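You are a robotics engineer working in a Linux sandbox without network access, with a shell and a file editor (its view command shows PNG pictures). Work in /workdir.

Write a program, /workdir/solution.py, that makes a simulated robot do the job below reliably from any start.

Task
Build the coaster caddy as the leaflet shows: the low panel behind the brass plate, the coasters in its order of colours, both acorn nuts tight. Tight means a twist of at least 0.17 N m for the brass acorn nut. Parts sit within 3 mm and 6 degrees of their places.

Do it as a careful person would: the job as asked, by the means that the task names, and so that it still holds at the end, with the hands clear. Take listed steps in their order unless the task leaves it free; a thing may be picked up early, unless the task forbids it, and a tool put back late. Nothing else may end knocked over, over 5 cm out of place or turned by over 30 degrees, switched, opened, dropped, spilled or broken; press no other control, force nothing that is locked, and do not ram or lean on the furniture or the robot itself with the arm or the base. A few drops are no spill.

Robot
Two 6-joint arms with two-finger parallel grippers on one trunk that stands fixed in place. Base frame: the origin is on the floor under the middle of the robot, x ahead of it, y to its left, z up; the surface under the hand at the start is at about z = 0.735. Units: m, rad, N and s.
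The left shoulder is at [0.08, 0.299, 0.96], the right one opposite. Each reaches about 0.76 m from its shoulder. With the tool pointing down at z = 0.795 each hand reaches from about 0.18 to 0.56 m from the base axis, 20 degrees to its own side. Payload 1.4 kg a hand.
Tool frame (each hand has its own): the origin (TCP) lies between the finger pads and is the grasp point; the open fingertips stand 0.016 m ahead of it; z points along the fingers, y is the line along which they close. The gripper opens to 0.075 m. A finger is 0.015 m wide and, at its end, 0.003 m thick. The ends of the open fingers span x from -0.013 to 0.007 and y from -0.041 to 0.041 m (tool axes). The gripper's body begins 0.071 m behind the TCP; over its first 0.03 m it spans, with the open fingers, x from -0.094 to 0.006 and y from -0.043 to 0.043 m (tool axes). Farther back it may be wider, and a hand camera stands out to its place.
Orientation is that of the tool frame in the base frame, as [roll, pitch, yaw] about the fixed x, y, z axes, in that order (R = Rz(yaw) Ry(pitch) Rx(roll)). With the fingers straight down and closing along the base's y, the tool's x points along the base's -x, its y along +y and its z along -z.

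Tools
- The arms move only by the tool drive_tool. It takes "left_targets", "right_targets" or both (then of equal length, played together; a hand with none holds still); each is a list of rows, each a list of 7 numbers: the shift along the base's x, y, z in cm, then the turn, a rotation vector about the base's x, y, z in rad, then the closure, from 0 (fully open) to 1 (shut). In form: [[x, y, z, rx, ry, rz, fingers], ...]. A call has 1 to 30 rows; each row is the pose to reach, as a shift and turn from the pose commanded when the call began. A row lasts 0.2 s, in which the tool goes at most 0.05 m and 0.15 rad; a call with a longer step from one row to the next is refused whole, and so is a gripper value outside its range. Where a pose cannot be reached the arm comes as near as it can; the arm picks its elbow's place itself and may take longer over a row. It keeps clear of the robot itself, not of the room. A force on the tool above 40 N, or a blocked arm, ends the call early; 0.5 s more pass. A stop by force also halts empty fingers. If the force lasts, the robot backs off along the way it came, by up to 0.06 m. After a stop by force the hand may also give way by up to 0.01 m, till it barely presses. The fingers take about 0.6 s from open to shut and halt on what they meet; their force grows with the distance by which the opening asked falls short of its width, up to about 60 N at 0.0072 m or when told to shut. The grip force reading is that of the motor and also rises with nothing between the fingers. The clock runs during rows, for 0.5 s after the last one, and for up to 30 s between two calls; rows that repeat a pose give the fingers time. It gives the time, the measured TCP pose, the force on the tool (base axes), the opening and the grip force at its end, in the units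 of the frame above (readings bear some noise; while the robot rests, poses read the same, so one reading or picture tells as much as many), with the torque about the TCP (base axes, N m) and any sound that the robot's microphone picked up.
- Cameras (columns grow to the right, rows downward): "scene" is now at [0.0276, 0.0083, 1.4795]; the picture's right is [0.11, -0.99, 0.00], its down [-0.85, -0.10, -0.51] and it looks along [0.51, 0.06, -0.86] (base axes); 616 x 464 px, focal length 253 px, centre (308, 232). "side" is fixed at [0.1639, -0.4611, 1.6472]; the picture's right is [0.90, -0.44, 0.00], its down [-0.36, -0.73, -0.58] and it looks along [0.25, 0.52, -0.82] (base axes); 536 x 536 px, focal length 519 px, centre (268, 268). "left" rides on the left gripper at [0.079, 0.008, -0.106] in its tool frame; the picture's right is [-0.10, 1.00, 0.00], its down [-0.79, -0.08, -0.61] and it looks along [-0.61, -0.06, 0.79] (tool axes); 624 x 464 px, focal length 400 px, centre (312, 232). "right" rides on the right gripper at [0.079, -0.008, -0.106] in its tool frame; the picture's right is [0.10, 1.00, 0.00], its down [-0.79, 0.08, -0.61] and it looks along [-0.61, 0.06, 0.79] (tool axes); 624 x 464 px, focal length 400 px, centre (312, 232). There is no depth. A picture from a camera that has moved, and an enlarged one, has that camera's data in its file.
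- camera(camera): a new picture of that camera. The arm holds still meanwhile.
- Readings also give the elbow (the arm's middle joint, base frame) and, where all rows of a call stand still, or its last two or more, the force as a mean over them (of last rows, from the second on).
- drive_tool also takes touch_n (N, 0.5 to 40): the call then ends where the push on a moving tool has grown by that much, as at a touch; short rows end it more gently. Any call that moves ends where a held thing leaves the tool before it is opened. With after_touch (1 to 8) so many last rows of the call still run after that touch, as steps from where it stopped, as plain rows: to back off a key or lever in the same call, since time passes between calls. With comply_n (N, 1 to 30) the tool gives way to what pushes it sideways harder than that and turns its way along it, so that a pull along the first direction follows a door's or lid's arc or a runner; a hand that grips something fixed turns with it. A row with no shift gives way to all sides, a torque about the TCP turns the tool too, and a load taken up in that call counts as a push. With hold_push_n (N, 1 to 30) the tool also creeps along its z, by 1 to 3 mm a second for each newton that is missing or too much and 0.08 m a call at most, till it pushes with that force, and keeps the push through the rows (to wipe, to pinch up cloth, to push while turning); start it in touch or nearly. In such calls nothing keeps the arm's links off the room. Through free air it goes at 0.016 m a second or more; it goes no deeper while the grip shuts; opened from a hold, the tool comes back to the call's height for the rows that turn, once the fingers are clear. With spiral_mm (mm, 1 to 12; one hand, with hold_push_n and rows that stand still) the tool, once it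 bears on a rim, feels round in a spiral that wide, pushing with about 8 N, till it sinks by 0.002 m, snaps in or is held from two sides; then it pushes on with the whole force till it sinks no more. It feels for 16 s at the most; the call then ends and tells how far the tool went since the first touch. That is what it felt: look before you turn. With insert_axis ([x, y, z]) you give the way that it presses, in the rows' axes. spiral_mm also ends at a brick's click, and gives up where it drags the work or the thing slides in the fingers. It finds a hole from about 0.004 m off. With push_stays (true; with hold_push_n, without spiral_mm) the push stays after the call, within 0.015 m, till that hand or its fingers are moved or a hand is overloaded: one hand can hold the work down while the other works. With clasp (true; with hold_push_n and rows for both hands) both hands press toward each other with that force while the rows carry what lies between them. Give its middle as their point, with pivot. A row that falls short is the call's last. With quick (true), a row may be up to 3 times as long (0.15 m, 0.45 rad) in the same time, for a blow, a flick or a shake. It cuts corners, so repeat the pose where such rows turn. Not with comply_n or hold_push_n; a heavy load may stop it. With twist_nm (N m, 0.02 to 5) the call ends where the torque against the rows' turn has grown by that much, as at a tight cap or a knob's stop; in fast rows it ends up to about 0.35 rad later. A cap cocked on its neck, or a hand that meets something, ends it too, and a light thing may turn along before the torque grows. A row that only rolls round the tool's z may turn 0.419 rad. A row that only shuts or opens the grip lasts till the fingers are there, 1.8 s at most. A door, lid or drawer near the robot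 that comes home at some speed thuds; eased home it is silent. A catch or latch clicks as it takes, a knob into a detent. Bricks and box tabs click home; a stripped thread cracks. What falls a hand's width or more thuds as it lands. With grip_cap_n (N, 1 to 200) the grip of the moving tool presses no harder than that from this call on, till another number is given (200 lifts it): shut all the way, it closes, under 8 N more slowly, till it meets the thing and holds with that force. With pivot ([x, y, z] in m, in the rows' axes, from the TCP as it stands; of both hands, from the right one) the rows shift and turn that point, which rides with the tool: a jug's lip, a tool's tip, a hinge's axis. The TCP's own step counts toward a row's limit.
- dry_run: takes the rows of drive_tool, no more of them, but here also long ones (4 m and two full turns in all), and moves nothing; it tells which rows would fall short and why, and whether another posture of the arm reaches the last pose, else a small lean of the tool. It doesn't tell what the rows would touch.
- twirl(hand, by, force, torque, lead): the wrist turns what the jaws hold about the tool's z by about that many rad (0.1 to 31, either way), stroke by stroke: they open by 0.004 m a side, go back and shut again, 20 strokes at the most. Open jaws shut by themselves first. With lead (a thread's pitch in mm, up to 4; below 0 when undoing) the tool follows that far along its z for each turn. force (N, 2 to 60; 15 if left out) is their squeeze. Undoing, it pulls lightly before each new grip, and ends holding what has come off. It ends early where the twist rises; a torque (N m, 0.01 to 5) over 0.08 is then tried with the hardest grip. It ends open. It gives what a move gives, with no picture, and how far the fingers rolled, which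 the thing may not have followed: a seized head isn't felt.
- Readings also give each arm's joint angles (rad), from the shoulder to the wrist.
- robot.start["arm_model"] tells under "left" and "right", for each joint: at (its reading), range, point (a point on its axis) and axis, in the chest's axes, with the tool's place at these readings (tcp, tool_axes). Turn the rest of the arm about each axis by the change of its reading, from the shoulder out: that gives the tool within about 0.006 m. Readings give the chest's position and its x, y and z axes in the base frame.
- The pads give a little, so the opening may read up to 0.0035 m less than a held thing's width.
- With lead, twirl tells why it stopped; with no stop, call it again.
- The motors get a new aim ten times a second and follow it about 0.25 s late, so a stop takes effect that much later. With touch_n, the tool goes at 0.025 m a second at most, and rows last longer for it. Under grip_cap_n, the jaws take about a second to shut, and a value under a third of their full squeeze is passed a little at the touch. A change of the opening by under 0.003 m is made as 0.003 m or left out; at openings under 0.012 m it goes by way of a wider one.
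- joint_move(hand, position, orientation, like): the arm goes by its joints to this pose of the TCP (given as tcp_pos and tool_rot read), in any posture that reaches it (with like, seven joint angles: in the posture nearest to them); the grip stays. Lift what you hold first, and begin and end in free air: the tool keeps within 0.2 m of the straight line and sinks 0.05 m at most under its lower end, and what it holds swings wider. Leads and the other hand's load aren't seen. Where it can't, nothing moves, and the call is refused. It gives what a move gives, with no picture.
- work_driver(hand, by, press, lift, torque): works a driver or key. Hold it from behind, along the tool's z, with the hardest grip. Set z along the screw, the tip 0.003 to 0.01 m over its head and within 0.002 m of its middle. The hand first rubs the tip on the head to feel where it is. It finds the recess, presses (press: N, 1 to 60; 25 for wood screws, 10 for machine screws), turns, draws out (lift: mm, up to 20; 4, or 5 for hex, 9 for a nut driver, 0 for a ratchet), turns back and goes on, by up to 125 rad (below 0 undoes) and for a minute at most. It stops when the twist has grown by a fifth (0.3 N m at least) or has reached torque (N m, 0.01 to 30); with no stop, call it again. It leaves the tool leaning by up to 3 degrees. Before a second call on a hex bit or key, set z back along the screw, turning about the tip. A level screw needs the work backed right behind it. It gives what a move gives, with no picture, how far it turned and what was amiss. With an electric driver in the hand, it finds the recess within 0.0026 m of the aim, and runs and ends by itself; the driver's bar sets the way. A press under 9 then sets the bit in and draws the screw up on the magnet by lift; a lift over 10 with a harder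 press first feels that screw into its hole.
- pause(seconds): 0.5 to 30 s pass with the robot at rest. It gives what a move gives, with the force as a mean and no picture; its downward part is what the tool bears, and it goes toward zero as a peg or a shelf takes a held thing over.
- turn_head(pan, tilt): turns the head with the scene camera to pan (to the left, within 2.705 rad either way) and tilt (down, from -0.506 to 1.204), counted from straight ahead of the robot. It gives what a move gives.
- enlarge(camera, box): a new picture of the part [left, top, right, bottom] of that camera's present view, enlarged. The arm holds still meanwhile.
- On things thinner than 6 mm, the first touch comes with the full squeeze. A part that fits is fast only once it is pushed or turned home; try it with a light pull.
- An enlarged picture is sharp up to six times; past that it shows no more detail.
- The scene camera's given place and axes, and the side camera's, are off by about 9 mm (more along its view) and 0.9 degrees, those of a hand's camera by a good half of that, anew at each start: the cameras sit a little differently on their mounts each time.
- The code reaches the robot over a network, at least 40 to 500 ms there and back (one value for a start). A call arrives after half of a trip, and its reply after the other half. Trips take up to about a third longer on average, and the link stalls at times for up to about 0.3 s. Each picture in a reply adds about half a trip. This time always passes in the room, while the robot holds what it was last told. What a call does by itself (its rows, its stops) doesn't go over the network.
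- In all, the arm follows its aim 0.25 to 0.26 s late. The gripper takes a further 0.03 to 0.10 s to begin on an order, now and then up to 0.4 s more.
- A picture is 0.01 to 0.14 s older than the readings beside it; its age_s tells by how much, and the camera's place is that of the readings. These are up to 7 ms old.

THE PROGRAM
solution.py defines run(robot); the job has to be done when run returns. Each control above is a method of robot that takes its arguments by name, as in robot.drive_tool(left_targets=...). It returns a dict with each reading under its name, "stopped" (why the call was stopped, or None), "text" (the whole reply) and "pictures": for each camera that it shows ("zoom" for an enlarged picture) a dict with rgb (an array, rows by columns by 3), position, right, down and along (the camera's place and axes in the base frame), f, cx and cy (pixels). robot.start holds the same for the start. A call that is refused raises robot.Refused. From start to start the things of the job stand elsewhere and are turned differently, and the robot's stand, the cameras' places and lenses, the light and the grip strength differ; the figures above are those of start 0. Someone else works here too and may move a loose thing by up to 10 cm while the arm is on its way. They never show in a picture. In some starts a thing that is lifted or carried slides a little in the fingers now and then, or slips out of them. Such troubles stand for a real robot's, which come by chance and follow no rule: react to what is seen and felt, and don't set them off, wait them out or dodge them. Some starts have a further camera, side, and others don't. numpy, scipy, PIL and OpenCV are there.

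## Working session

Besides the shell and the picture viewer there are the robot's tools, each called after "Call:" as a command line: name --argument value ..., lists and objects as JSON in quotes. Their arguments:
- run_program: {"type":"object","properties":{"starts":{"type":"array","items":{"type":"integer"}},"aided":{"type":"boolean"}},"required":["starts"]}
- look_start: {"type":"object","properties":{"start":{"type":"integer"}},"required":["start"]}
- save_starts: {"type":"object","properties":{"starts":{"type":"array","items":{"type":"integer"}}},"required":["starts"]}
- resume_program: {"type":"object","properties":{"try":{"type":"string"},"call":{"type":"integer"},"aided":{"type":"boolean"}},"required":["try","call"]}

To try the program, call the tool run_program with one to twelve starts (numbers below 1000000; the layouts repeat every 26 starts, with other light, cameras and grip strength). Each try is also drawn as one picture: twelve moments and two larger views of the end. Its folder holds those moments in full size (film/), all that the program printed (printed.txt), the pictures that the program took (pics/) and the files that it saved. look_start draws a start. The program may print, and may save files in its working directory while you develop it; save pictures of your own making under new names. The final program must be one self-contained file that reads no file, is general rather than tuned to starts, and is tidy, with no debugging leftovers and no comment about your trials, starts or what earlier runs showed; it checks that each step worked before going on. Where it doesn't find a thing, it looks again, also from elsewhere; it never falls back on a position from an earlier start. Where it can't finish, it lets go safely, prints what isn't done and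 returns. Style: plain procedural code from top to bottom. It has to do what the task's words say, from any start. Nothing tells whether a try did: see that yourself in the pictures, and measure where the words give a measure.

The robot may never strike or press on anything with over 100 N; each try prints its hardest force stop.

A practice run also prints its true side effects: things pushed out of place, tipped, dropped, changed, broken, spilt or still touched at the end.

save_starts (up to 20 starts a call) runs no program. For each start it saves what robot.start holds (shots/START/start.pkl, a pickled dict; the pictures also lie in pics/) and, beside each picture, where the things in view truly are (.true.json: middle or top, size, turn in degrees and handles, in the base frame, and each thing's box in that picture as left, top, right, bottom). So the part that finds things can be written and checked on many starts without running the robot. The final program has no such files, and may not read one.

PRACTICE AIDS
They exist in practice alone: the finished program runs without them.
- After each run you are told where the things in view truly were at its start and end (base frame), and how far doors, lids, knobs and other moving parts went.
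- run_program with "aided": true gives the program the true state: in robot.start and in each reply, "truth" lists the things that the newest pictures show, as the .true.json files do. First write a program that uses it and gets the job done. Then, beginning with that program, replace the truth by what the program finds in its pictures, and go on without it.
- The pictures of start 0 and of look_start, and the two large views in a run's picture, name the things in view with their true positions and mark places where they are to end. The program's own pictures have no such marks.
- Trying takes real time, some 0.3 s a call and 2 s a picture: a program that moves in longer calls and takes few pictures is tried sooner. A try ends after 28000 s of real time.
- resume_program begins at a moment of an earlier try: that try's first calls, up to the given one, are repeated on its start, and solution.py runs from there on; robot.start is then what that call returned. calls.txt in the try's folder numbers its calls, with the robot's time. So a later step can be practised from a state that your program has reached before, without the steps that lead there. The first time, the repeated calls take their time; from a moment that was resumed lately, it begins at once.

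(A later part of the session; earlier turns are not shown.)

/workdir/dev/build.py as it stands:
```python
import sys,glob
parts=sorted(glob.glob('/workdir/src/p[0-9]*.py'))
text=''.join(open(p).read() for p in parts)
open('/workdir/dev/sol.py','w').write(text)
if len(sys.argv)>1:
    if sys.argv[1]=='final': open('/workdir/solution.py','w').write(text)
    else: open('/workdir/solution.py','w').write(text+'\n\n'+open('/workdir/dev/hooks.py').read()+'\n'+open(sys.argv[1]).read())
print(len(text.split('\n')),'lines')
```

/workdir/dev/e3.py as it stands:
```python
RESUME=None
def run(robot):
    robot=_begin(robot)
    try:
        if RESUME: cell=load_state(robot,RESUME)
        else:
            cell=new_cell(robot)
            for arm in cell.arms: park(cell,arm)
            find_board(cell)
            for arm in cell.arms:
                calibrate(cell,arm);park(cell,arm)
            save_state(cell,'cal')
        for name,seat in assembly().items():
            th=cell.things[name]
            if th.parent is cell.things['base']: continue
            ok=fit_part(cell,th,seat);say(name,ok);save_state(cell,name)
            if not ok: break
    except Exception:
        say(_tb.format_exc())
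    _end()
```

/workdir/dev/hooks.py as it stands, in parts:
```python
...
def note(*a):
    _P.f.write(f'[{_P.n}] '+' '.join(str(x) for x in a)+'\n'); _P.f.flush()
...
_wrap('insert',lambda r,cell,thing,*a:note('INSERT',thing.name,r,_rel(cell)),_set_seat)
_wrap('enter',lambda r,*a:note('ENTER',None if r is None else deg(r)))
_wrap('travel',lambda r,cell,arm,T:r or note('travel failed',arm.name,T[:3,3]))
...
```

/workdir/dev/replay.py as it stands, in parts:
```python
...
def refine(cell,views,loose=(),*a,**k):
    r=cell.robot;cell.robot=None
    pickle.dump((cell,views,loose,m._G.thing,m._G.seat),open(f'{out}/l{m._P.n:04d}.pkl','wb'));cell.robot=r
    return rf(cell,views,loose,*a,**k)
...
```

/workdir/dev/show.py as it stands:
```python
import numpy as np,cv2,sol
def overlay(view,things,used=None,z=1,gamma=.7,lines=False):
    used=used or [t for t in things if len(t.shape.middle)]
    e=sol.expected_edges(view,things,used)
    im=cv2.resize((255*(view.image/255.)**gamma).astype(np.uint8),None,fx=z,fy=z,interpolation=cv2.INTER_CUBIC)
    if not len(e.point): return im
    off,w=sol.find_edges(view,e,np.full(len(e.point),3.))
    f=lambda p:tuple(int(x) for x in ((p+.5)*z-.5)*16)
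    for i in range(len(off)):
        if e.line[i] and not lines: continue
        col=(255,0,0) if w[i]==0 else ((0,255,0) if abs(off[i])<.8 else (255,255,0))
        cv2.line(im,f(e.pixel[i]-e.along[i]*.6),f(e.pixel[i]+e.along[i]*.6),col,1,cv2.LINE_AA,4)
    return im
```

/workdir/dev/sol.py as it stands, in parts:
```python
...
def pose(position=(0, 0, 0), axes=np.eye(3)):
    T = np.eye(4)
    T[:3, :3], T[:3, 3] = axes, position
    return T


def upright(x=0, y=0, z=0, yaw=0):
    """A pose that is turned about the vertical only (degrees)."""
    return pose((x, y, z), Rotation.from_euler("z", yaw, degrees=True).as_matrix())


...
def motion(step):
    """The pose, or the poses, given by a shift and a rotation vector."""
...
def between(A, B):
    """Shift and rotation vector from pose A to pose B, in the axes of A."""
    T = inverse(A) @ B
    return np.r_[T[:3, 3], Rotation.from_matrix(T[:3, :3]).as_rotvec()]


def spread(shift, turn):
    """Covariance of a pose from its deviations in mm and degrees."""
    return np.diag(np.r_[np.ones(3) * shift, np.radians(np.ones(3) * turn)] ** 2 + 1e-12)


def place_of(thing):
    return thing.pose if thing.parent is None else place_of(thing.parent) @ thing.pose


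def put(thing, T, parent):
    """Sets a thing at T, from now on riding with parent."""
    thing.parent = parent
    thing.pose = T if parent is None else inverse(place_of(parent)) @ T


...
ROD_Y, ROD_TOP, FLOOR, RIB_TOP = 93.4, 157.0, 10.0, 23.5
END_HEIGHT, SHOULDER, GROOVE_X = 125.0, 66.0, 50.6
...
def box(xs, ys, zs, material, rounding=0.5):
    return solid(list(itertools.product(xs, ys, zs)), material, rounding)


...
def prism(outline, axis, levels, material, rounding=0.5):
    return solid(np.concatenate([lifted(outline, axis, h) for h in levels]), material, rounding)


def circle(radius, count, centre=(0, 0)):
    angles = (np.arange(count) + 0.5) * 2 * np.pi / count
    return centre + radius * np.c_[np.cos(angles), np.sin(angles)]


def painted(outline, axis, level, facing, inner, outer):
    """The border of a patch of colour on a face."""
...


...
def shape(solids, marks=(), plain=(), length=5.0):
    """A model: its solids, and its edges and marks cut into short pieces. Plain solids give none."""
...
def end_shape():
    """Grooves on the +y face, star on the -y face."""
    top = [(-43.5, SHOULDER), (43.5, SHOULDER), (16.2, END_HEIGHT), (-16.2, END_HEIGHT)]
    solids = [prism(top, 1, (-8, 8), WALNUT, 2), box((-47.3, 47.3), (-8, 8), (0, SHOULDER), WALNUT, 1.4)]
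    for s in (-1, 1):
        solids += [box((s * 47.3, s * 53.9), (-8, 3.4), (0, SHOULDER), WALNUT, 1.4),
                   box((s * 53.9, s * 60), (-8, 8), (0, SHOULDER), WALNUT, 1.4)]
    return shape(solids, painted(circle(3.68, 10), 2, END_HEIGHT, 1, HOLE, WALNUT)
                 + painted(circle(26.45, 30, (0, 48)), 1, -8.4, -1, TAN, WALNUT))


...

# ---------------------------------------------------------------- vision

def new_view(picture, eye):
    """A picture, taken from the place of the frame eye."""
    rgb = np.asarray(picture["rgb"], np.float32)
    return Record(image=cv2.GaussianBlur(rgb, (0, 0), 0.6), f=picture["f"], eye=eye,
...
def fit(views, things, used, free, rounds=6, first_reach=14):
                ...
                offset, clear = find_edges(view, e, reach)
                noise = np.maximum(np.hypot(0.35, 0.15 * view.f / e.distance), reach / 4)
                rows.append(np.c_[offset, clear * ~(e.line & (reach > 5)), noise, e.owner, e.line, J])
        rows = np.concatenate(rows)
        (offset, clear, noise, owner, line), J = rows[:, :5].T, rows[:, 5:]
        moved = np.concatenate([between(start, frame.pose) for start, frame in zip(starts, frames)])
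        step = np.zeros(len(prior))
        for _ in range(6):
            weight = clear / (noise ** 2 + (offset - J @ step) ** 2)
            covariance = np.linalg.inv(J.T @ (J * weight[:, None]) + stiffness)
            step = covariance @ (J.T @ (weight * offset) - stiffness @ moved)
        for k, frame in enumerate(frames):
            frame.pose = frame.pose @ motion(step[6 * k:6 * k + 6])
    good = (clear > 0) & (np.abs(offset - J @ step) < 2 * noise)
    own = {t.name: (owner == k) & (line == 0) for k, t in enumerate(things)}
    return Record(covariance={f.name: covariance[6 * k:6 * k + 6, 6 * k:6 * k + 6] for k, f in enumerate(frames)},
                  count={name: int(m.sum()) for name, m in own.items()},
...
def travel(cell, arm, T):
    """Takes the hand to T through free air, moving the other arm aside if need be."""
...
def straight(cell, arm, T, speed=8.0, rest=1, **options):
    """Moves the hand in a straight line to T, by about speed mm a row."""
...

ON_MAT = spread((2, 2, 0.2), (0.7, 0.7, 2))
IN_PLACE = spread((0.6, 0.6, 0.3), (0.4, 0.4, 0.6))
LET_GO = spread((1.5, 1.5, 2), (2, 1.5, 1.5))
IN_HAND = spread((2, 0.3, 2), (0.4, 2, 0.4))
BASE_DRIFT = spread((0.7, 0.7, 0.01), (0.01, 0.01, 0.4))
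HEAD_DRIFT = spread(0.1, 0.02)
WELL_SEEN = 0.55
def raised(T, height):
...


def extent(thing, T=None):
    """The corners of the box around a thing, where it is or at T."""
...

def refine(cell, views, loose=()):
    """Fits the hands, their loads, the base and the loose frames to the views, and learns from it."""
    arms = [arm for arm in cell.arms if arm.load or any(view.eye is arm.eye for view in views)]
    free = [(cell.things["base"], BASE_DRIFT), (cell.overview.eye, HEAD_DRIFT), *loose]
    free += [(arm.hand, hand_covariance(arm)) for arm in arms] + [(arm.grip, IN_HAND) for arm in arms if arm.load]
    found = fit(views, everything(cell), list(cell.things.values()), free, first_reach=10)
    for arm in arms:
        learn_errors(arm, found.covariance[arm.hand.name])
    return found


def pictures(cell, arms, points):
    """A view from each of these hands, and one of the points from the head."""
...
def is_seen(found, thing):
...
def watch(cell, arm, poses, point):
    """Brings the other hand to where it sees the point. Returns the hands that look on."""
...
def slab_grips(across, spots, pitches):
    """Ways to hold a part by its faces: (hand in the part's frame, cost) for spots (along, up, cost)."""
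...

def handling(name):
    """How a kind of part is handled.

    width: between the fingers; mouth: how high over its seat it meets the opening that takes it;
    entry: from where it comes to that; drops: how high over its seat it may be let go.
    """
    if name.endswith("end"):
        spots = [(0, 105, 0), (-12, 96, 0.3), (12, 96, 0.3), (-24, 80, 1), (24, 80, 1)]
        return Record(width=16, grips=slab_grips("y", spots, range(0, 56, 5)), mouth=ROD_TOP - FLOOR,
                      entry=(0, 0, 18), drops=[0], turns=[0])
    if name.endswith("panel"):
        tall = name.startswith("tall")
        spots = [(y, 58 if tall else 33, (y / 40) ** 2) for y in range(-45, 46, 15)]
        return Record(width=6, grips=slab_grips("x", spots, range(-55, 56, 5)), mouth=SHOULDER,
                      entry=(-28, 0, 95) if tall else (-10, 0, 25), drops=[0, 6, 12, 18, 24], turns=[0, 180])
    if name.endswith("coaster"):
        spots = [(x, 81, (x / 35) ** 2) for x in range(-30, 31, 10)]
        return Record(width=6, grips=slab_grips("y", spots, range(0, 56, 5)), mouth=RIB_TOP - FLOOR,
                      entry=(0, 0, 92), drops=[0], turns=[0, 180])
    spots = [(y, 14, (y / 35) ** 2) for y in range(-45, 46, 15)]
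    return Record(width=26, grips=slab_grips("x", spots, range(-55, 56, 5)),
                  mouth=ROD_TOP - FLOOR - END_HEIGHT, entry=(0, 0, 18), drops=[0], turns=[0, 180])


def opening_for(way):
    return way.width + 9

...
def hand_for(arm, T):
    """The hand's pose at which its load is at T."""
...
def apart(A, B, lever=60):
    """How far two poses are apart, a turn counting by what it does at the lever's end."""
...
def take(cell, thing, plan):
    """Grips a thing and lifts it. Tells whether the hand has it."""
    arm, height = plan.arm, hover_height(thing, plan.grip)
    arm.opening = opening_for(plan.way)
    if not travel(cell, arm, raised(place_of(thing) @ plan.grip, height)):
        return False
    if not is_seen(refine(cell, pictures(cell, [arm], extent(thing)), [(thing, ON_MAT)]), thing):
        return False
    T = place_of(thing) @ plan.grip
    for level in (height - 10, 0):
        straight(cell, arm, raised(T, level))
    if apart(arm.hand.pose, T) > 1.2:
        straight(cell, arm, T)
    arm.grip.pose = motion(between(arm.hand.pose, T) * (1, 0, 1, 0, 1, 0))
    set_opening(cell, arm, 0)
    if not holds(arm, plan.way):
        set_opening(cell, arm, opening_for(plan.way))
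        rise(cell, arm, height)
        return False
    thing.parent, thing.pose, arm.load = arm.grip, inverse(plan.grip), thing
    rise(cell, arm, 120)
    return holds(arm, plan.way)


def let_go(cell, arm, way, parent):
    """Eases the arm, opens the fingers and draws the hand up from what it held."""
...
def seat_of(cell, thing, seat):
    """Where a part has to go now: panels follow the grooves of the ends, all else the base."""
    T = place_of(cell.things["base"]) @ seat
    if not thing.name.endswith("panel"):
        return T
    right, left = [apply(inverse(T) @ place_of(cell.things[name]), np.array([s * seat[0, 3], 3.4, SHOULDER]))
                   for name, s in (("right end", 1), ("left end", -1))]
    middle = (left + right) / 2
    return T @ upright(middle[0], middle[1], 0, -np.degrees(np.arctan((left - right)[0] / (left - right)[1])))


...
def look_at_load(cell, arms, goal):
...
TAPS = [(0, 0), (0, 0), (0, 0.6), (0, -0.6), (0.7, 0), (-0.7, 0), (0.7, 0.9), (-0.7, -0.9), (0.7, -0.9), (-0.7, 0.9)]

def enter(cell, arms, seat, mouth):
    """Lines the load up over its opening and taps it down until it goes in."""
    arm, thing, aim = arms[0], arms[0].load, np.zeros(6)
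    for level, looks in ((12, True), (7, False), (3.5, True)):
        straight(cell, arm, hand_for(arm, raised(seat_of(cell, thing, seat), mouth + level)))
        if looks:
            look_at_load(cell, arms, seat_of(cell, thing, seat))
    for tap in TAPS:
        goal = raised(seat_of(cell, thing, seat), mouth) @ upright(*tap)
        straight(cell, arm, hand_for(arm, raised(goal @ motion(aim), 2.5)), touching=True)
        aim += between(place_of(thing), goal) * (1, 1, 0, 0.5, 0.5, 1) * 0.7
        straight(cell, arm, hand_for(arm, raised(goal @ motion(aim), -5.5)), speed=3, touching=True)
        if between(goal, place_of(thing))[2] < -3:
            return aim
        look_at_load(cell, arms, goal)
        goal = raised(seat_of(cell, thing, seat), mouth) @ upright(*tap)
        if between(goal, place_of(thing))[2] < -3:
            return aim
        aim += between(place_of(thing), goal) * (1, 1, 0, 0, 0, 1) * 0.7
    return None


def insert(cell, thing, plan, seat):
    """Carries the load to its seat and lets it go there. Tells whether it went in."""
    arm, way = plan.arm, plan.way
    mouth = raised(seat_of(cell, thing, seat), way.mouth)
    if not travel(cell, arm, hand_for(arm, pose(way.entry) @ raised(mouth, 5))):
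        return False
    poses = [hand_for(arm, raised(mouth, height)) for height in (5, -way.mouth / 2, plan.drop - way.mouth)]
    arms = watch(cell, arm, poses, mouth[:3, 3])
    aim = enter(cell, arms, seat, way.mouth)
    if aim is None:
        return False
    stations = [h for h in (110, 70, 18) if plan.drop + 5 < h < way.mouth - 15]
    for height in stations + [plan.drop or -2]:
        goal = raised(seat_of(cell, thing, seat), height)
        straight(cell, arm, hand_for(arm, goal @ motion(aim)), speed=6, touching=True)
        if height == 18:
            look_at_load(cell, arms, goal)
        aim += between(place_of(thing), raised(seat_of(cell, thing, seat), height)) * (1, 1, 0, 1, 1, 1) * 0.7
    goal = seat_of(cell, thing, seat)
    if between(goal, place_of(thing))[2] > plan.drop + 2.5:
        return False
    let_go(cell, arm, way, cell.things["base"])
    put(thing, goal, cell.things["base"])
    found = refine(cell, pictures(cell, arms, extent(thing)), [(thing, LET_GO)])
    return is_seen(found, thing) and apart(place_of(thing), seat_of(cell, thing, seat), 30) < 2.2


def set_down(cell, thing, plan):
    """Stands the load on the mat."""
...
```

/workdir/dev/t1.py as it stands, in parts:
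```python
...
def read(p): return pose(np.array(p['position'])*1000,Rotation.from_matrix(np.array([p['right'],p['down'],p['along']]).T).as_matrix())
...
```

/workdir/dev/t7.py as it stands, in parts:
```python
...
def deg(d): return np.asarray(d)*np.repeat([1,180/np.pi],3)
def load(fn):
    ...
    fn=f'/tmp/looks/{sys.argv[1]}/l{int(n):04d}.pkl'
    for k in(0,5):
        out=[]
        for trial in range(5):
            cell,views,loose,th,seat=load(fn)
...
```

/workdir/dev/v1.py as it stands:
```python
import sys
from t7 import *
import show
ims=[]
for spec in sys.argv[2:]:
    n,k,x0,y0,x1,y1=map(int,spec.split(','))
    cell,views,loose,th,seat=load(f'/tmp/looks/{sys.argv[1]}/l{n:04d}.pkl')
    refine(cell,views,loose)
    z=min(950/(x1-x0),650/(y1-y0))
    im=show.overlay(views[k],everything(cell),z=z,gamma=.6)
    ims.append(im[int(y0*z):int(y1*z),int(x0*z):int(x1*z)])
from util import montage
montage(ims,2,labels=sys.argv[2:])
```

View /tmp/m.png

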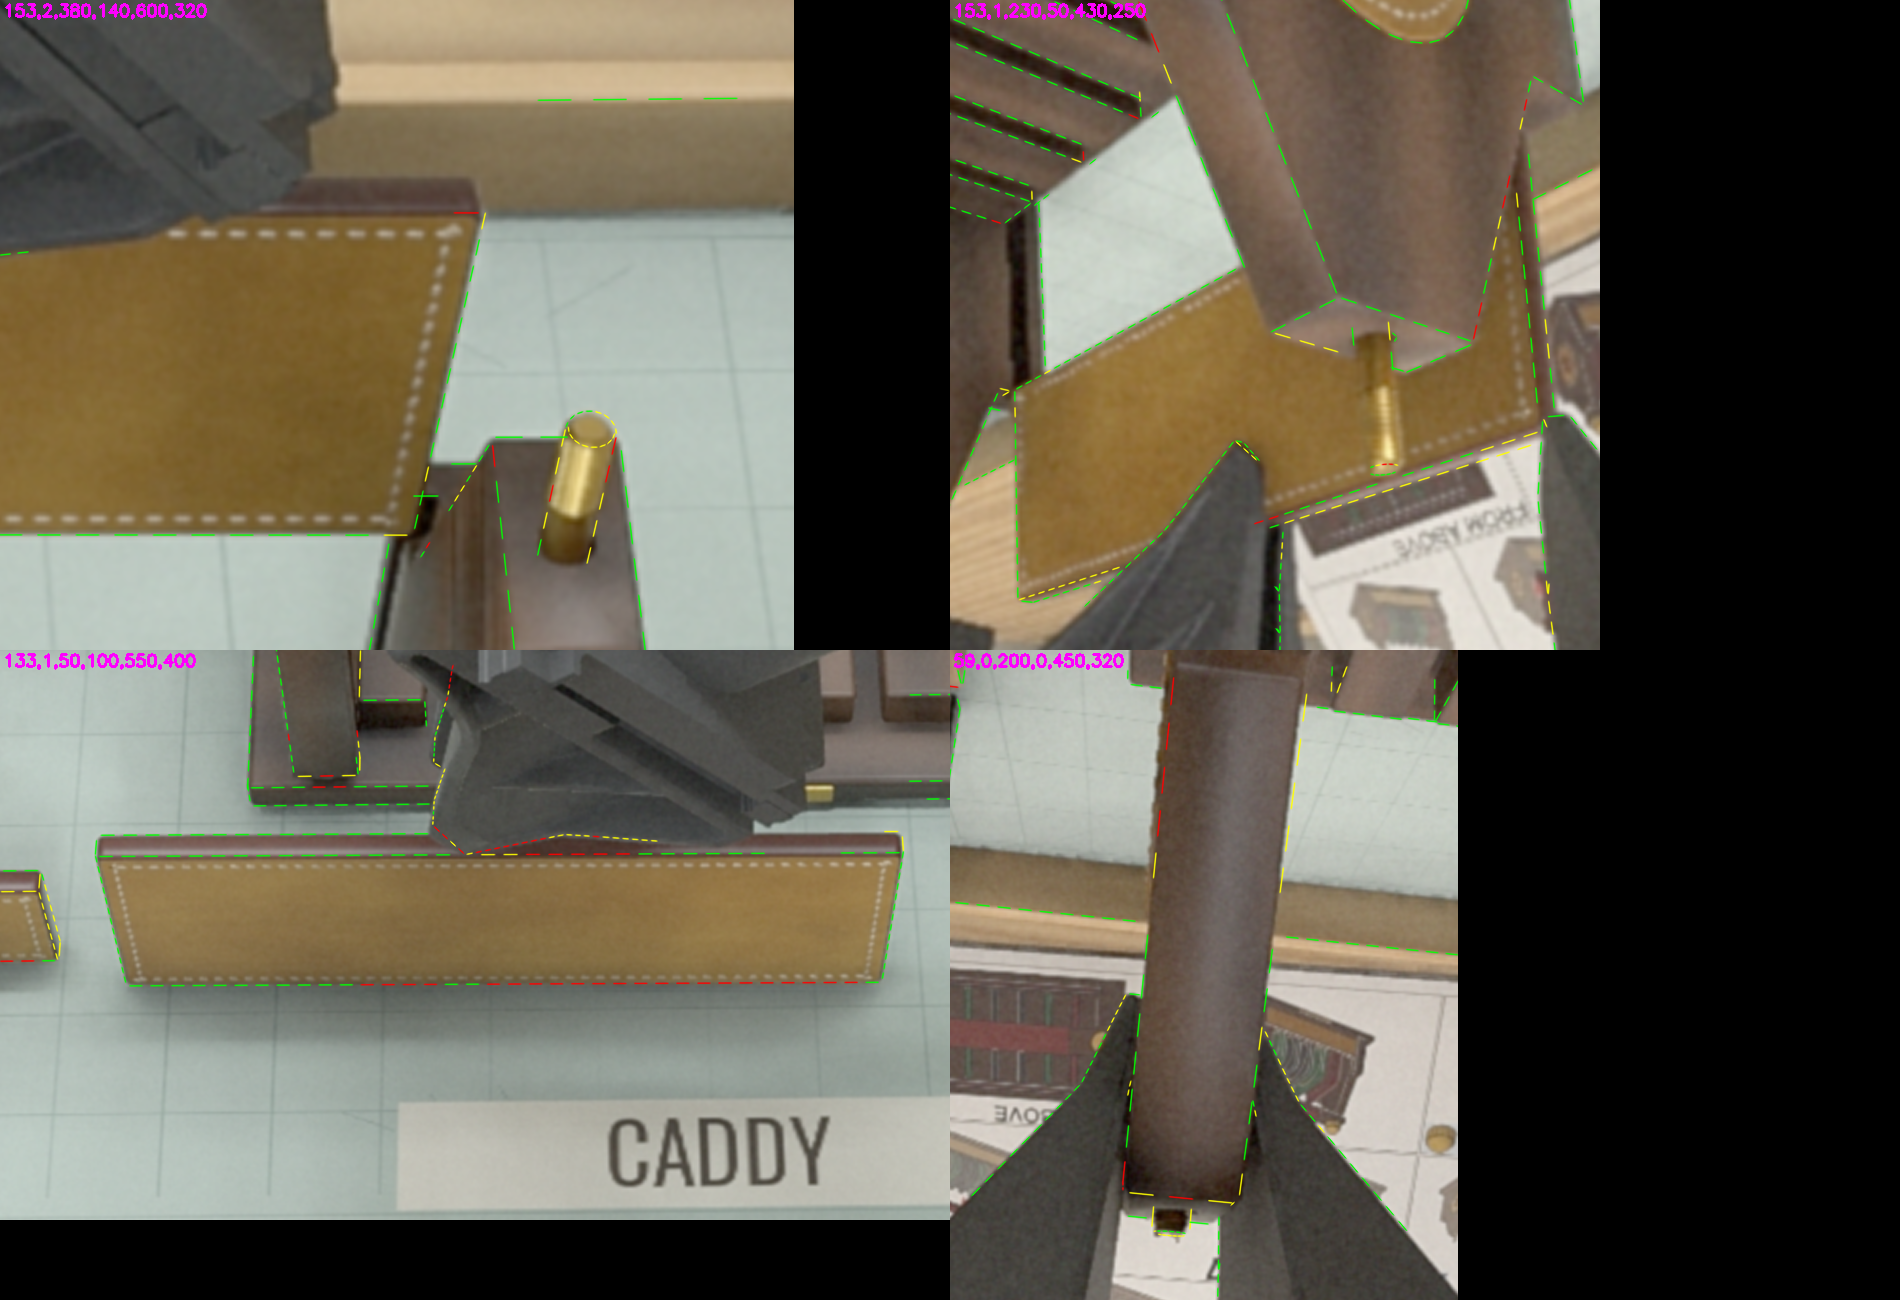

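```bash
cd /workdir/dev; cat > t8.py <<'E'
from t7 import *
def end_shape2(t=0.8,r=2,half=8,x0=43.5,x1=16.2):
    top = [(-x0, SHOULDER), (x0, SHOULDER), (x1, END_HEIGHT), (-x1, END_HEIGHT)]
    solids = [prism(top, 1, (-half, half), WALNUT, r), box((-47.3, 47.3), (-half, half), (0, SHOULDER), WALNUT, 1.4)]
    for s in (-1, 1):
        solids += [box((s * 47.3, s * 53.9), (-half, 3.4), (0, SHOULDER), WALNUT, 1.4),
                   box((s * 53.9, s * 60), (-half, half), (0, SHOULDER), WALNUT, 1.4)]
    solids+=[prism(circle(26.45,24,(0,48)),1,(-half-t,-half),TAN,0.1)]
    return shape(solids, painted(circle(3.68, 10), 2, END_HEIGHT, 1, HOLE, WALNUT))
for kw in [None,dict(t=.5),dict(t=1),dict(t=1.5),dict(t=1,r=1),dict(t=1,r=3),dict(t=1,half=7.8),dict(t=1,x0=42.5),dict(t=1,x0=44.5)]:
    print(kw);S=[]
    for n in(46,51,59,77,95,108):
        cell,views,loose,th,seat=load(f'/tmp/looks/009_start2/l{n:04d}.pkl')
        if kw:
            for k in('right end','left end'): cell.things[k].shape=end_shape2(**kw)
        a=[a for a in cell.arms if a.load][0];a.grip.pose=np.eye(4)
        refine(cell,views,loose);f=refine(cell,views,loose)
        S.append(np.r_[deg(between(np.eye(4),a.grip.pose))[[1,3,5]],f.share[a.load.name]])
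    print('  ',*S,np.mean(S,0)[3].round(3))
E
python3 t8.py
```

```text
None
   [-0.19 -0.29  0.10  0.78] [-0.21 -0.27  0.11  0.74] [-0.04 -1.14  0.38  0.71] [-0.01  0.44 -0.06  0.88] [-0.28 -0.02  0.14  0.64] [-0.18 -0.04  0.07  0.81] 0.759
{'t': 0.5}
   [-0.19 -0.29  0.10  0.78] [-0.21 -0.27  0.11  0.74] [-0.04 -1.14  0.38  0.71] [-0.01  0.44 -0.06  0.87] [-0.09 -0.46  0.09  0.67] [-0.13 -0.22  0.09  0.82] 0.764
{'t': 1}
   [-0.05 -0.41  0.12  0.77] [-0.09 -0.33  0.16  0.77] [-0.05 -1.12  0.31  0.70] [ 0.00  0.43 -0.06  0.87] [-0.22 -0.09  0.10  0.63] [-0.20 -0.04  0.09  0.79] 0.753
{'t': 1.5}
   [-0.21 -0.28  0.11  0.74] [-0.10 -0.33  0.16  0.73] [-0.05 -1.16  0.37  0.71] [ 0.03  0.43 -0.05  0.82] [-0.38  0.08  0.21  0.64] [-0.21  0.09  0.06  0.79] 0.738
{'t': 1, 'r': 1}
   [-0.16 -0.44  0.09  0.75] [-0.15 -0.44  0.15  0.73] [-0.05 -1.18  0.24  0.66] [-0.16  0.34 -0.05  0.75] [-0.33 -0.14  0.20  0.65] [-0.30 -0.17  0.15  0.81] 0.724
{'t': 1, 'r': 3}
   [ 0.01 -0.36  0.15  0.82] [-0.03 -0.26  0.18  0.79] [-0.08 -1.12  0.42  0.71] [ 0.06  0.47 -0.04  0.86] [-0.41 -0.36  0.26  0.70] [-0.35 -0.05  0.22  0.79] 0.778
{'t': 1, 'half': 7.8}
   [-0.08 -0.45  0.14  0.76] [-0.17 -0.35  0.17  0.77] [ 0.02 -1.24  0.21  0.65] [ 0.04  0.41  0.03  0.87] [-0.17 -0.30 -0.08  0.65] [-0.19  0.07 -0.09  0.79] 0.747
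{'t': 1, 'x0': 42.5}
   [-0.03 -0.47  0.18  0.81] [-0.09 -0.37  0.23  0.81] [-0.06 -1.16  0.32  0.69] [ 0.01  0.50  0.04  0.78] [-0.24 -0.27  0.08  0.70] [-0.36  0.08  0.30  0.77] 0.761
{'t': 1, 'x0': 44.5}
   [-0.11 -0.32  0.03  0.75] [-0.10 -0.29  0.09  0.74] [-0.04 -1.11  0.34  0.65] [ 0.02  0.44 -0.18  0.81] [-0.17 -0.11  0.07  0.65] [-0.15 -0.08  0.14  0.75] 0.725
```

```bash
cd /workdir/dev; python3 v1.py 009_start2 59,2,230,150,500,450 59,1,200,0,420,160 65,2,130,100,500,450 65,0,150,0,450,250
```

```text
(no output)
```

View /tmp/m.png

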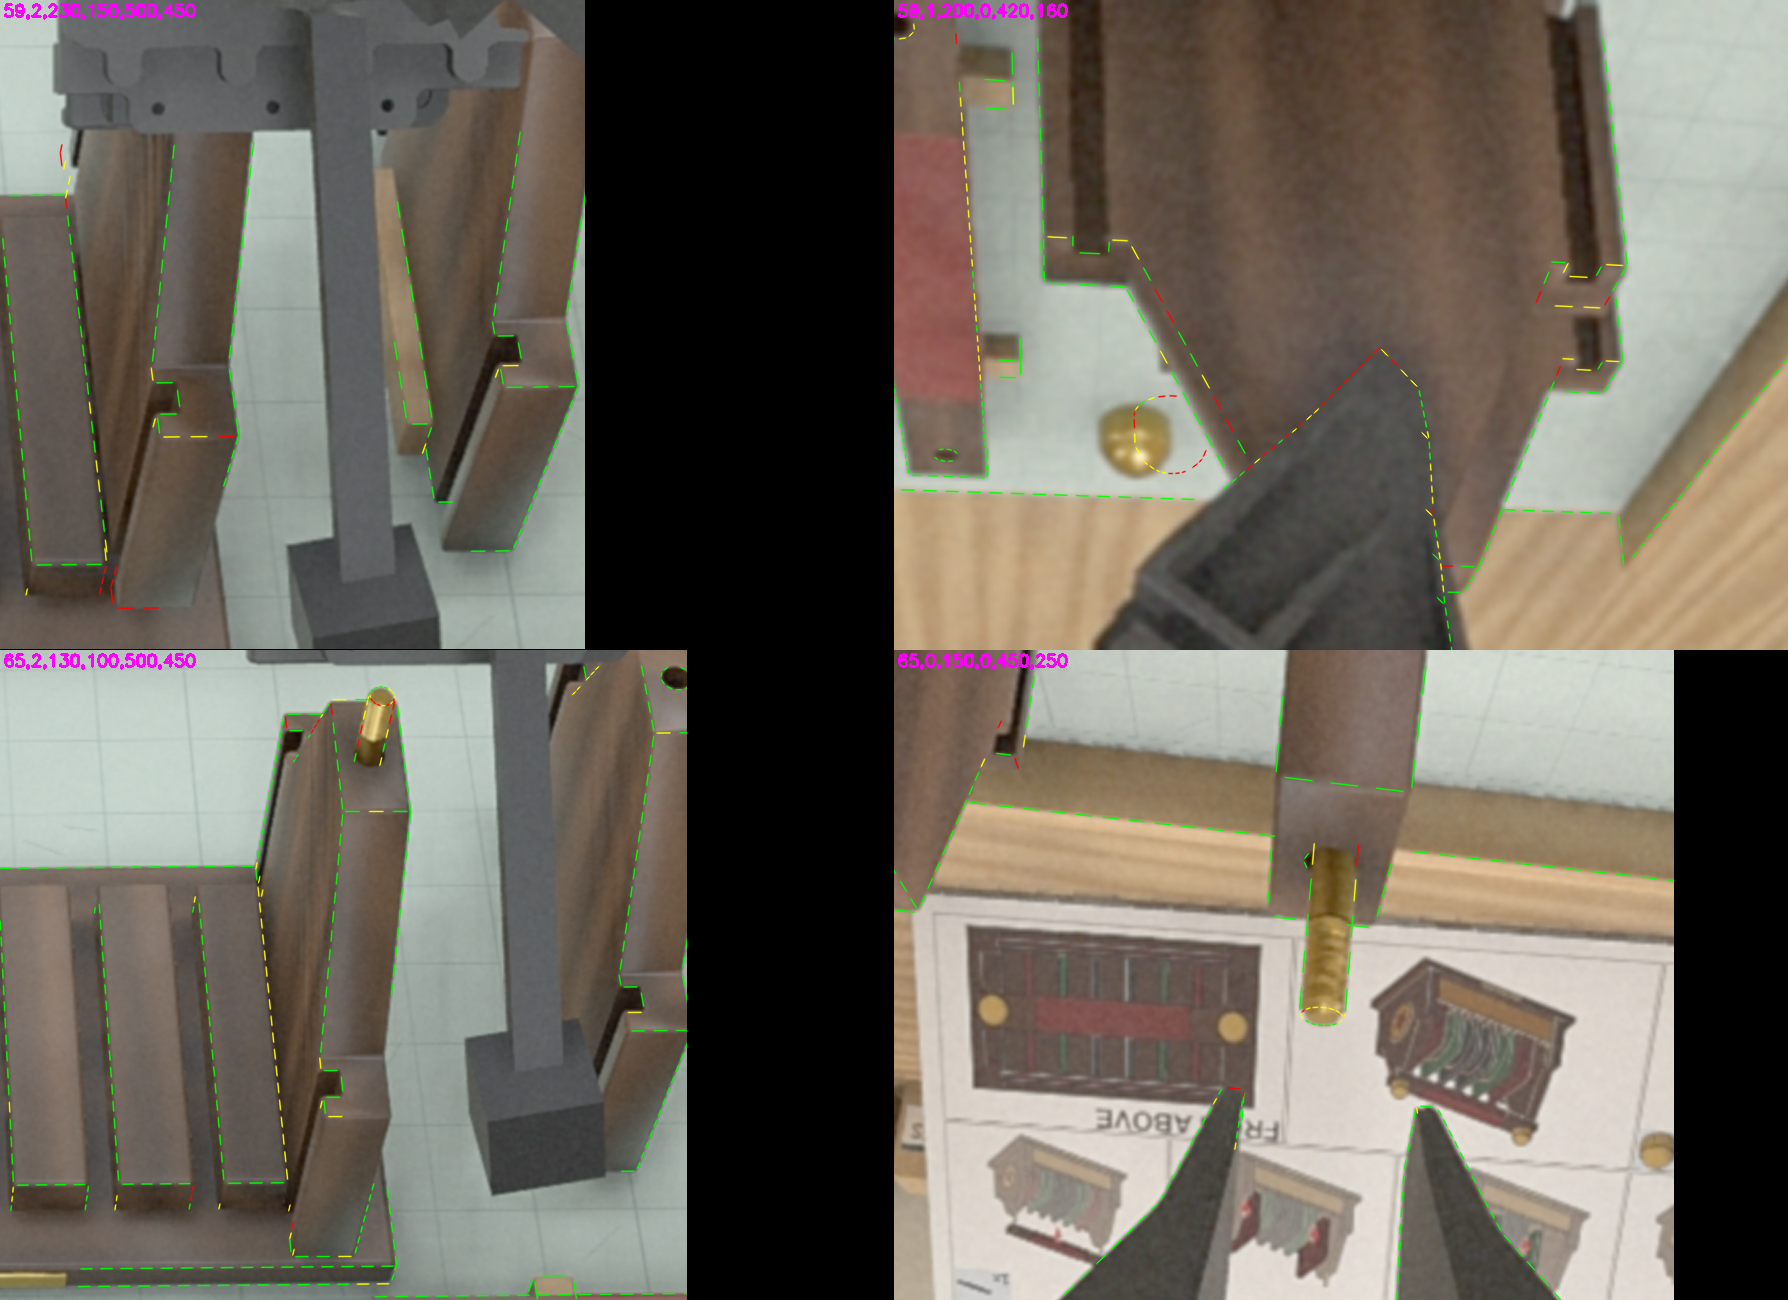

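```bash
cd /workdir; cat > dev/ed.py <<'E'
def sub(fn,a,b,cnt=1):
    fn='/workdir/src/'+[f for f in __import__('os').listdir('/workdir/src') if f.startswith(fn)][0] if not fn.startswith('/') else fn
    s=open(fn).read()
    assert a in s,(fn,a)
    open(fn,'w').write(s.replace(a,b,cnt))
def fun(fn,name,new):
    """replace the top-level function name by new text"""
    import re
    fn='/workdir/src/'+[f for f in __import__('os').listdir('/workdir/src') if f.startswith(fn)][0]
    s=open(fn).read()
    m=re.search(r'^def '+name+r'\(.*?(?=^\S(?<!\))|\Z)',s[:],re.S|re.M)
    i=s.index('def '+name+'(') if s.startswith('def '+name+'(') else s.index('\ndef '+name+'(')+1
    m=re.compile(r'\n\n\n(?=\S)').search(s,i)
    j=m.start()+1 if m else len(s)
    new=new.strip('\n')
    open(fn,'w').write(s[:i]+new+'\n'+s[j:] if new else s[:i-2]+s[j:])
E
cd dev; python3 - <<'E'
from ed import *
sub('p1','top = [(-43.5, SHOULDER), (43.5, SHOULDER),','top = [(-43.2, SHOULDER), (43.2, SHOULDER),')
sub('p1','solids = [prism(top, 1, (-8, 8), WALNUT, 2), box((-47.3, 47.3), (-8, 8), (0, SHOULDER), WALNUT, 1.4)]','solids = [prism(top, 1, (-8, 8), WALNUT, 2.7), box((-47.3, 47.3), (-8, 8), (0, SHOULDER), WALNUT, 1.4),\n              prism(circle(26.45, 24, (0, 48)), 1, (-8.6, -8), TAN, 0.1)]')
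sub('p1','''painted(circle(3.68, 10), 2, END_HEIGHT, 1, HOLE, WALNUT)
                 + painted(circle(26.45, 30, (0, 48)), 1, -8.4, -1, TAN, WALNUT))''','painted(circle(3.68, 10), 2, END_HEIGHT, 1, HOLE, WALNUT))')
sub('p2','weight = clear / (noise ** 2 + (offset - J @ step) ** 2)','weight = EDGE_WORTH * clear / (noise ** 2 + (offset - J @ step) ** 2)')
sub('p2','''# ---------------------------------------------------------------- vision
''','''# ---------------------------------------------------------------- vision

EDGE_WORTH = 0.4  # neighbouring pieces of an edge err alike, so each counts for less than one measurement

''')
sub('p5','ON_MAT = spread((2, 2, 0.2), (0.7, 0.7, 2))','ON_MAT = spread((2, 2, 0.1), (0.2, 0.2, 2))')
sub('p5','IN_HAND = spread((2, 0.3, 2), (0.4, 2, 0.4))','IN_HAND = spread((2, 0.15, 2), (0.15, 2, 0.15))\nALONG_PADS = np.array([1, 0, 1, 0, 1, 0])')
sub('p5','LET_GO = spread((1.5, 1.5, 2), (2, 1.5, 1.5))\n','')
sub('p5','''    free = [(cell.things["base"], BASE_DRIFT), (cell.overview.eye, HEAD_DRIFT), *loose]
''','''    for arm in arms:
        arm.grip.pose = motion(between(np.eye(4), arm.grip.pose) * ALONG_PADS)
    free = [(cell.things["base"], BASE_DRIFT), (cell.overview.eye, HEAD_DRIFT), *loose]
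''')
sub('p5','HEAD_DRIFT = spread(0.1, 0.02)','HEAD_DRIFT = spread(0.3, 0.03)')
E
python3 build.py; sed -i 's/for k in(0,5):/for k in(0,):/; s/for trial in range(5)/for trial in range(3)/' t7.py; python3 t7.py 009_start2 46 51 59 77 95 100 108 143 153 169
```

```text
1346 lines
46 right end 0 first [ -2.18  -1.31 157.67  -0.24   0.49   0.02   0.81] median [ -2.18  -1.31 157.67  -0.24   0.49   0.02   0.81] sd [ 0.00  0.00  0.01  0.00  0.01  0.00  0.00]
51 right end 0 first [ -0.15   1.04 151.51  -0.08   0.11  -0.07   0.79] median [ -0.15   1.04 151.51  -0.08   0.11  -0.07   0.79] sd [ 0.02  0.01  0.05  0.00  0.01  0.00  0.01]
59 right end 0 first [ 0.73  0.50 18.81 -0.11 -0.12  0.10  0.69] median [ 0.73  0.50 18.81 -0.11 -0.13  0.10  0.71] sd [ 0.01  0.00  0.01  0.00  0.02  0.00  0.01]
77 left end 0 first [-108.11  114.76    1.47   -0.42   -0.24   90.13    0.85] median [-108.11  114.76    1.47   -0.42   -0.24   90.13    0.85] sd [ 0.01  0.01  0.00  0.01  0.01  0.00  0.01]
95 left end 0 first [  0.48  -0.37 158.55  -0.39  -0.13   0.22   0.65] median [  0.45  -0.37 158.51  -0.33  -0.13   0.26   0.63] sd [ 0.05  0.04  0.09  0.03  0.02  0.04  0.01]
100 left end 0 first [ -0.53   0.24 153.56   0.12  -0.01   0.35   0.74] median [ -0.52   0.24 153.56   0.12  -0.01   0.35   0.73] sd [ 0.01  0.01  0.02  0.00  0.01  0.00  0.01]
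108 left end 0 first [ 0.58  0.28 18.19  0.48 -0.08  0.02  0.80] median [ 0.58  0.28 18.19  0.49 -0.08  0.03  0.80] sd [ 0.01  0.01  0.04  0.00  0.02  0.01  0.00]
143 tall panel 0 first [ 0.79  0.28 78.40 -0.13  0.01  0.28  0.67] median [ 0.79  0.27 78.40 -0.13  0.00  0.28  0.67] sd [ 0.01  0.00  0.01  0.01  0.00  0.00  0.00]
153 tall panel 0 first [ 1.69  1.72 65.26  0.59 -0.34 -0.26  0.71] median [ 1.69  1.72 65.25  0.59 -0.34 -0.26  0.71] sd [ 0.00  0.02  0.01  0.01  0.00  0.00  0.02]
169 tall panel 0 first [ 0.54 -1.27 19.99 -0.46 -0.00 -0.42  0.81] median [ 0.54 -1.27 19.99 -0.46 -0.00 -0.42  0.81] sd [ 0.01  0.04  0.01  0.05  0.00  0.03  0.01]
```

```bash
cd /workdir/dev; python3 - <<'E'
from ed import *
fun('p6','handling','''
def handling(name):
    """How a kind of part is handled.

    width: between the fingers; mouth: how high over its seat it meets the opening that takes it;
    entry: from where it comes to that; drops: how high over its seat it may be let go;
    turns: which ways round it may sit; play: how far it may lie off its seat.
    """
    if name.endswith("end"):
        spots = [(0, 105, 0), (-12, 96, 0.3), (12, 96, 0.3), (-24, 80, 1), (24, 80, 1)]
        return Record(width=16, grips=slab_grips("y", spots, range(0, 56, 5)), mouth=ROD_TOP - FLOOR,
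                      entry=(0, 0, 15), drops=[0], turns=[0], play=spread((0.6, 0.6, 2), (0.2, 0.2, 1)))
    if name.endswith("panel"):
        tall = name.startswith("tall")
        spots = [(y, 58 if tall else 33, (y / 40) ** 2) for y in range(-45, 46, 15)]
        return Record(width=6, grips=slab_grips("x", spots, range(-55, 56, 5)), mouth=SHOULDER,
                      entry=(-28, 0, 95) if tall else (-10, 0, 25), drops=[0, 6, 12, 18, 24], turns=[0, 180],
                      play=spread((0.3, 0.5, 2), (0.5, 0.2, 0.2)))
    if name.endswith("coaster"):
        spots = [(x, 81, (x / 35) ** 2) for x in range(-30, 31, 10)]
        return Record(width=6, grips=slab_grips("y", spots, range(0, 56, 5)), mouth=RIB_TOP - FLOOR,
                      entry=(0, 0, 92), drops=[0], turns=[0, 180], play=spread((1, 0.4, 2), (2, 0.5, 0.4)))
    spots = [(y, 14, (y / 35) ** 2) for y in range(-45, 46, 15)]
    return Record(width=26, grips=slab_grips("x", spots, range(-55, 56, 5)), mouth=ROD_TOP - FLOOR - END_HEIGHT,
                  entry=(0, 0, 15), drops=[0], turns=[0, 180], play=spread((1, 1, 2), (0.7, 0.7, 0.5)))
''')
sub('p7','arm.grip.pose = motion(between(arm.hand.pose, T) * (1, 0, 1, 0, 1, 0))','arm.grip.pose = motion(between(arm.hand.pose, T) * ALONG_PADS)')
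sub('p7','''    middle = (left + right) / 2
    return T @ upright(middle[0], middle[1], 0, -np.degrees''','''    return T @ upright((left + right)[0] / 2, 0, 0, -np.degrees''')
fun('p7','enter','''
def enter(cell, arms, seat, mouth):
    """Lines the load up over its opening and taps it down until it goes in."""
    arm, thing = arms[0], arms[0].load
    for attempt, tap in enumerate(TAPS):
        for level in (7, 2.5, -5.5, -9):
            goal = raised(seat_of(cell, thing, seat), mouth) @ upright(*tap)
            straight(cell, arm, hand_for(arm, raised(goal, level)), speed=8 if level > 5 else 3, touching=level < 0)
            depth = -between(goal, place_of(thing))[2]
            if depth > 4:
                return True
            if level == 7 and attempt == 0 or level < 0 and depth < 1.5:
                look_at_load(cell, arms, goal)
            if level < 0 and -between(goal, place_of(thing))[2] < 1.5:
                break
    return False
''')
fun('p7','insert','''
def insert(cell, thing, plan, seat):
    """Carries the load to its seat and lets it go there. Tells whether it went in."""
    arm, way = plan.arm, plan.way
    mouth = raised(seat_of(cell, thing, seat), way.mouth)
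    if not travel(cell, arm, hand_for(arm, pose(way.entry) @ raised(mouth, 5))):
        return False
    poses = [hand_for(arm, raised(mouth, height)) for height in (5, -way.mouth / 2, plan.drop - way.mouth)]
    arms = watch(cell, arm, poses, mouth[:3, 3])
    look_at_load(cell, arms, mouth)
    if not enter(cell, arms, seat, way.mouth):
        return False
    aim = np.zeros(6)
    stations = [h for h in (90, 18, plan.drop + 4) if plan.drop + 3 < h < way.mouth - 12]
    for height in stations + [plan.drop or -2]:
        goal = raised(seat_of(cell, thing, seat), height)
        straight(cell, arm, hand_for(arm, goal @ motion(aim)), speed=6, touching=True)
        if height == 18:
            look_at_load(cell, arms, goal)
        aim += between(place_of(thing), raised(seat_of(cell, thing, seat), height)) * (1, 1, 0, 1, 1, 1) * 0.7
    step = between(seat_of(cell, thing, seat), place_of(thing))
    if step[2] > plan.drop + 2.5:
        return False
    let_go(cell, arm, way, cell.things["base"])
    put(thing, seat_of(cell, thing, seat) @ motion(step * (1, 1, 0, 0, 0, 1)), cell.things["base"])
    found = refine(cell, pictures(cell, arms, extent(thing)), [(thing, way.play)])
    return is_seen(found, thing) and apart(place_of(thing), seat_of(cell, thing, seat), 30) < 2.5
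''')
sub('/workdir/dev/hooks.py',"note('ENTER',None if r is None else deg(r))","note('ENTER',r)")
sub('/workdir/dev/e3.py',"if not ok: break","if not ok and th.parent is not cell.things['base']: break")
E
python3 build.py e3.py
```

```text
1343 lines
```

Call:
run_program --starts '[0,24]'

```text
start 0: the program ran to its end; ended at 683 s after 347 calls; force stops 0; side effects: none; picture: runs/010_start0/film.png
truly, at the start (base frame, m): walnut caddy end middle [0.48, -0.113, 0.806], turned 90.0 degrees; walnut caddy end middle [0.48, -0.183, 0.806], turned 90.0 degrees; tall leather panel middle [0.405, 0.302, 0.776], turned -90.0 degrees; low leather panel middle [0.35, 0.302, 0.762], turned -90.0 degrees; small burgundy coaster middle [0.49, 0.281, 0.789], turned -90.0 degrees; small green coaster middle [0.49, 0.392, 0.789], turned -90.0 degrees; small black coaster middle [0.49, 0.207, 0.789], turned -90.0 degrees; small black coaster middle [0.49, 0.318, 0.789], turned -90.0 degrees; small green coaster middle [0.49, 0.244, 0.789], turned -90.0 degrees; small burgundy coaster middle [0.49, 0.355, 0.789], turned -90.0 degrees; caddy handle middle [0.36, -0.153, 0.76], turned -90.0 degrees; brass acorn nut middle [0.435, -0.253, 0.754], turned -90.0 degrees; brass acorn nut middle [0.5, -0.253, 0.754], turned -90.0 degrees; caddy base middle [0.45, 0.057, 0.822], turned -90.0 degrees; brass letter h type middle [0.52, 0.478, 0.754], turned 0.0 degrees; caddy project board middle [0.45, 0.057, 0.752], turned -90.0 degrees
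truly, at the end (base frame, m): walnut caddy end middle [0.448, 0.151, 0.816], turned -91.0 degrees; walnut caddy end middle [0.445, -0.037, 0.816], turned 91.0 degrees; tall leather panel middle [0.497, 0.057, 0.786], turned -91.0 degrees; low leather panel middle [0.396, 0.06, 0.772], turned -91.0 degrees; small burgundy coaster middle [0.447, -0.008, 0.799], turned -91.0 degrees; small green coaster middle [0.448, 0.096, 0.799], turned -91.0 degrees; small black coaster middle [0.447, 0.044, 0.799], turned -91.0 degrees; small black coaster middle [0.447, 0.07, 0.799], turned -91.0 degrees; small green coaster middle [0.446, 0.018, 0.799], turned -91.0 degrees; small burgundy coaster middle [0.45, 0.122, 0.799], turned -91.0 degrees; caddy handle middle [0.446, 0.056, 0.885], turned -91.0 degrees; brass acorn nut middle [0.435, -0.253, 0.754], turned -90.0 degrees; brass acorn nut middle [0.5, -0.253, 0.754], turned -90.0 degrees; caddy base middle [0.447, 0.057, 0.822], turned -91.0 degrees; caddy project board middle [0.45, 0.057, 0.752], turned -90.0 degrees; caddy leaflet middle [0.776, -0.017, 0.868], turned -82.0 degrees
right end True
left end True
tall panel True
low panel False
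first black coaster True
second black coaster True
first green coaster True
second green coaster True
first burgundy coaster False
second burgundy coaster False
handle True

start 24: the program ran to its end; ended at 385 s after 210 calls; force stops 0; side effects: none; picture: runs/010_start24/film.png
truly, at the start (base frame, m): walnut caddy end middle [0.53, -0.313, 0.806], turned 90.0 degrees; walnut caddy end middle [0.53, -0.383, 0.806], turned 90.0 degrees; tall leather panel middle [0.455, 0.102, 0.776], turned -90.0 degrees; low leather panel middle [0.4, 0.102, 0.762], turned -90.0 degrees; small burgundy coaster middle [0.54, 0.081, 0.789], turned -90.0 degrees; small green coaster middle [0.54, 0.192, 0.789], turned -90.0 degrees; small black coaster middle [0.54, 0.007, 0.789], turned -90.0 degrees; small black coaster middle [0.54, 0.118, 0.789], turned -90.0 degrees; small green coaster middle [0.54, 0.044, 0.789], turned -90.0 degrees; small burgundy coaster middle [0.54, 0.155, 0.789], turned -90.0 degrees; caddy handle middle [0.41, -0.353, 0.76], turned -90.0 degrees; brass acorn nut middle [0.5, -0.452, 0.754], turned 31.0 degrees; brass acorn nut middle [0.569, -0.462, 0.754], turned 54.0 degrees; brass star type middle [0.57, 0.397, 0.754], turned -86.0 degrees; caddy base middle [0.5, -0.143, 0.822], turned -90.0 degrees; brass letter s type middle [0.57, 0.457, 0.754], turned 2.0 degrees
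truly, at the end (base frame, m): walnut caddy end middle [0.5, -0.05, 0.816], turned -90.0 degrees; walnut caddy end middle [0.501, -0.236, 0.816], turned 90.0 degrees; tall leather panel middle [0.552, -0.142, 0.786], turned -90.0 degrees; low leather panel middle [0.45, -0.142, 0.772], turned -90.0 degrees; small burgundy coaster middle [0.54, 0.081, 0.789], turned -90.0 degrees; small green coaster middle [0.54, 0.192, 0.789], turned -90.0 degrees; small black coaster middle [0.502, -0.156, 0.799], turned -90.0 degrees; small black coaster middle [0.54, 0.118, 0.789], turned -90.0 degrees; small green coaster middle [0.54, 0.044, 0.789], turned -90.0 degrees; small burgundy coaster middle [0.54, 0.155, 0.789], turned -90.0 degrees; caddy handle middle [0.41, -0.353, 0.76], turned -90.0 degrees; brass acorn nut middle [0.5, -0.452, 0.754], turned 31.0 degrees; brass acorn nut middle [0.569, -0.462, 0.754], turned 54.0 degrees; brass letter h type middle [0.57, 0.278, 0.754], turned 0.0 degrees; brass letter y type middle [0.57, 0.338, 0.754], turned 87.0 degrees; caddy project board middle [0.5, -0.143, 0.752], turned -90.0 degrees
right end True
left end True
tall panel True
low panel True
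first black coaster True
second black coaster False
```

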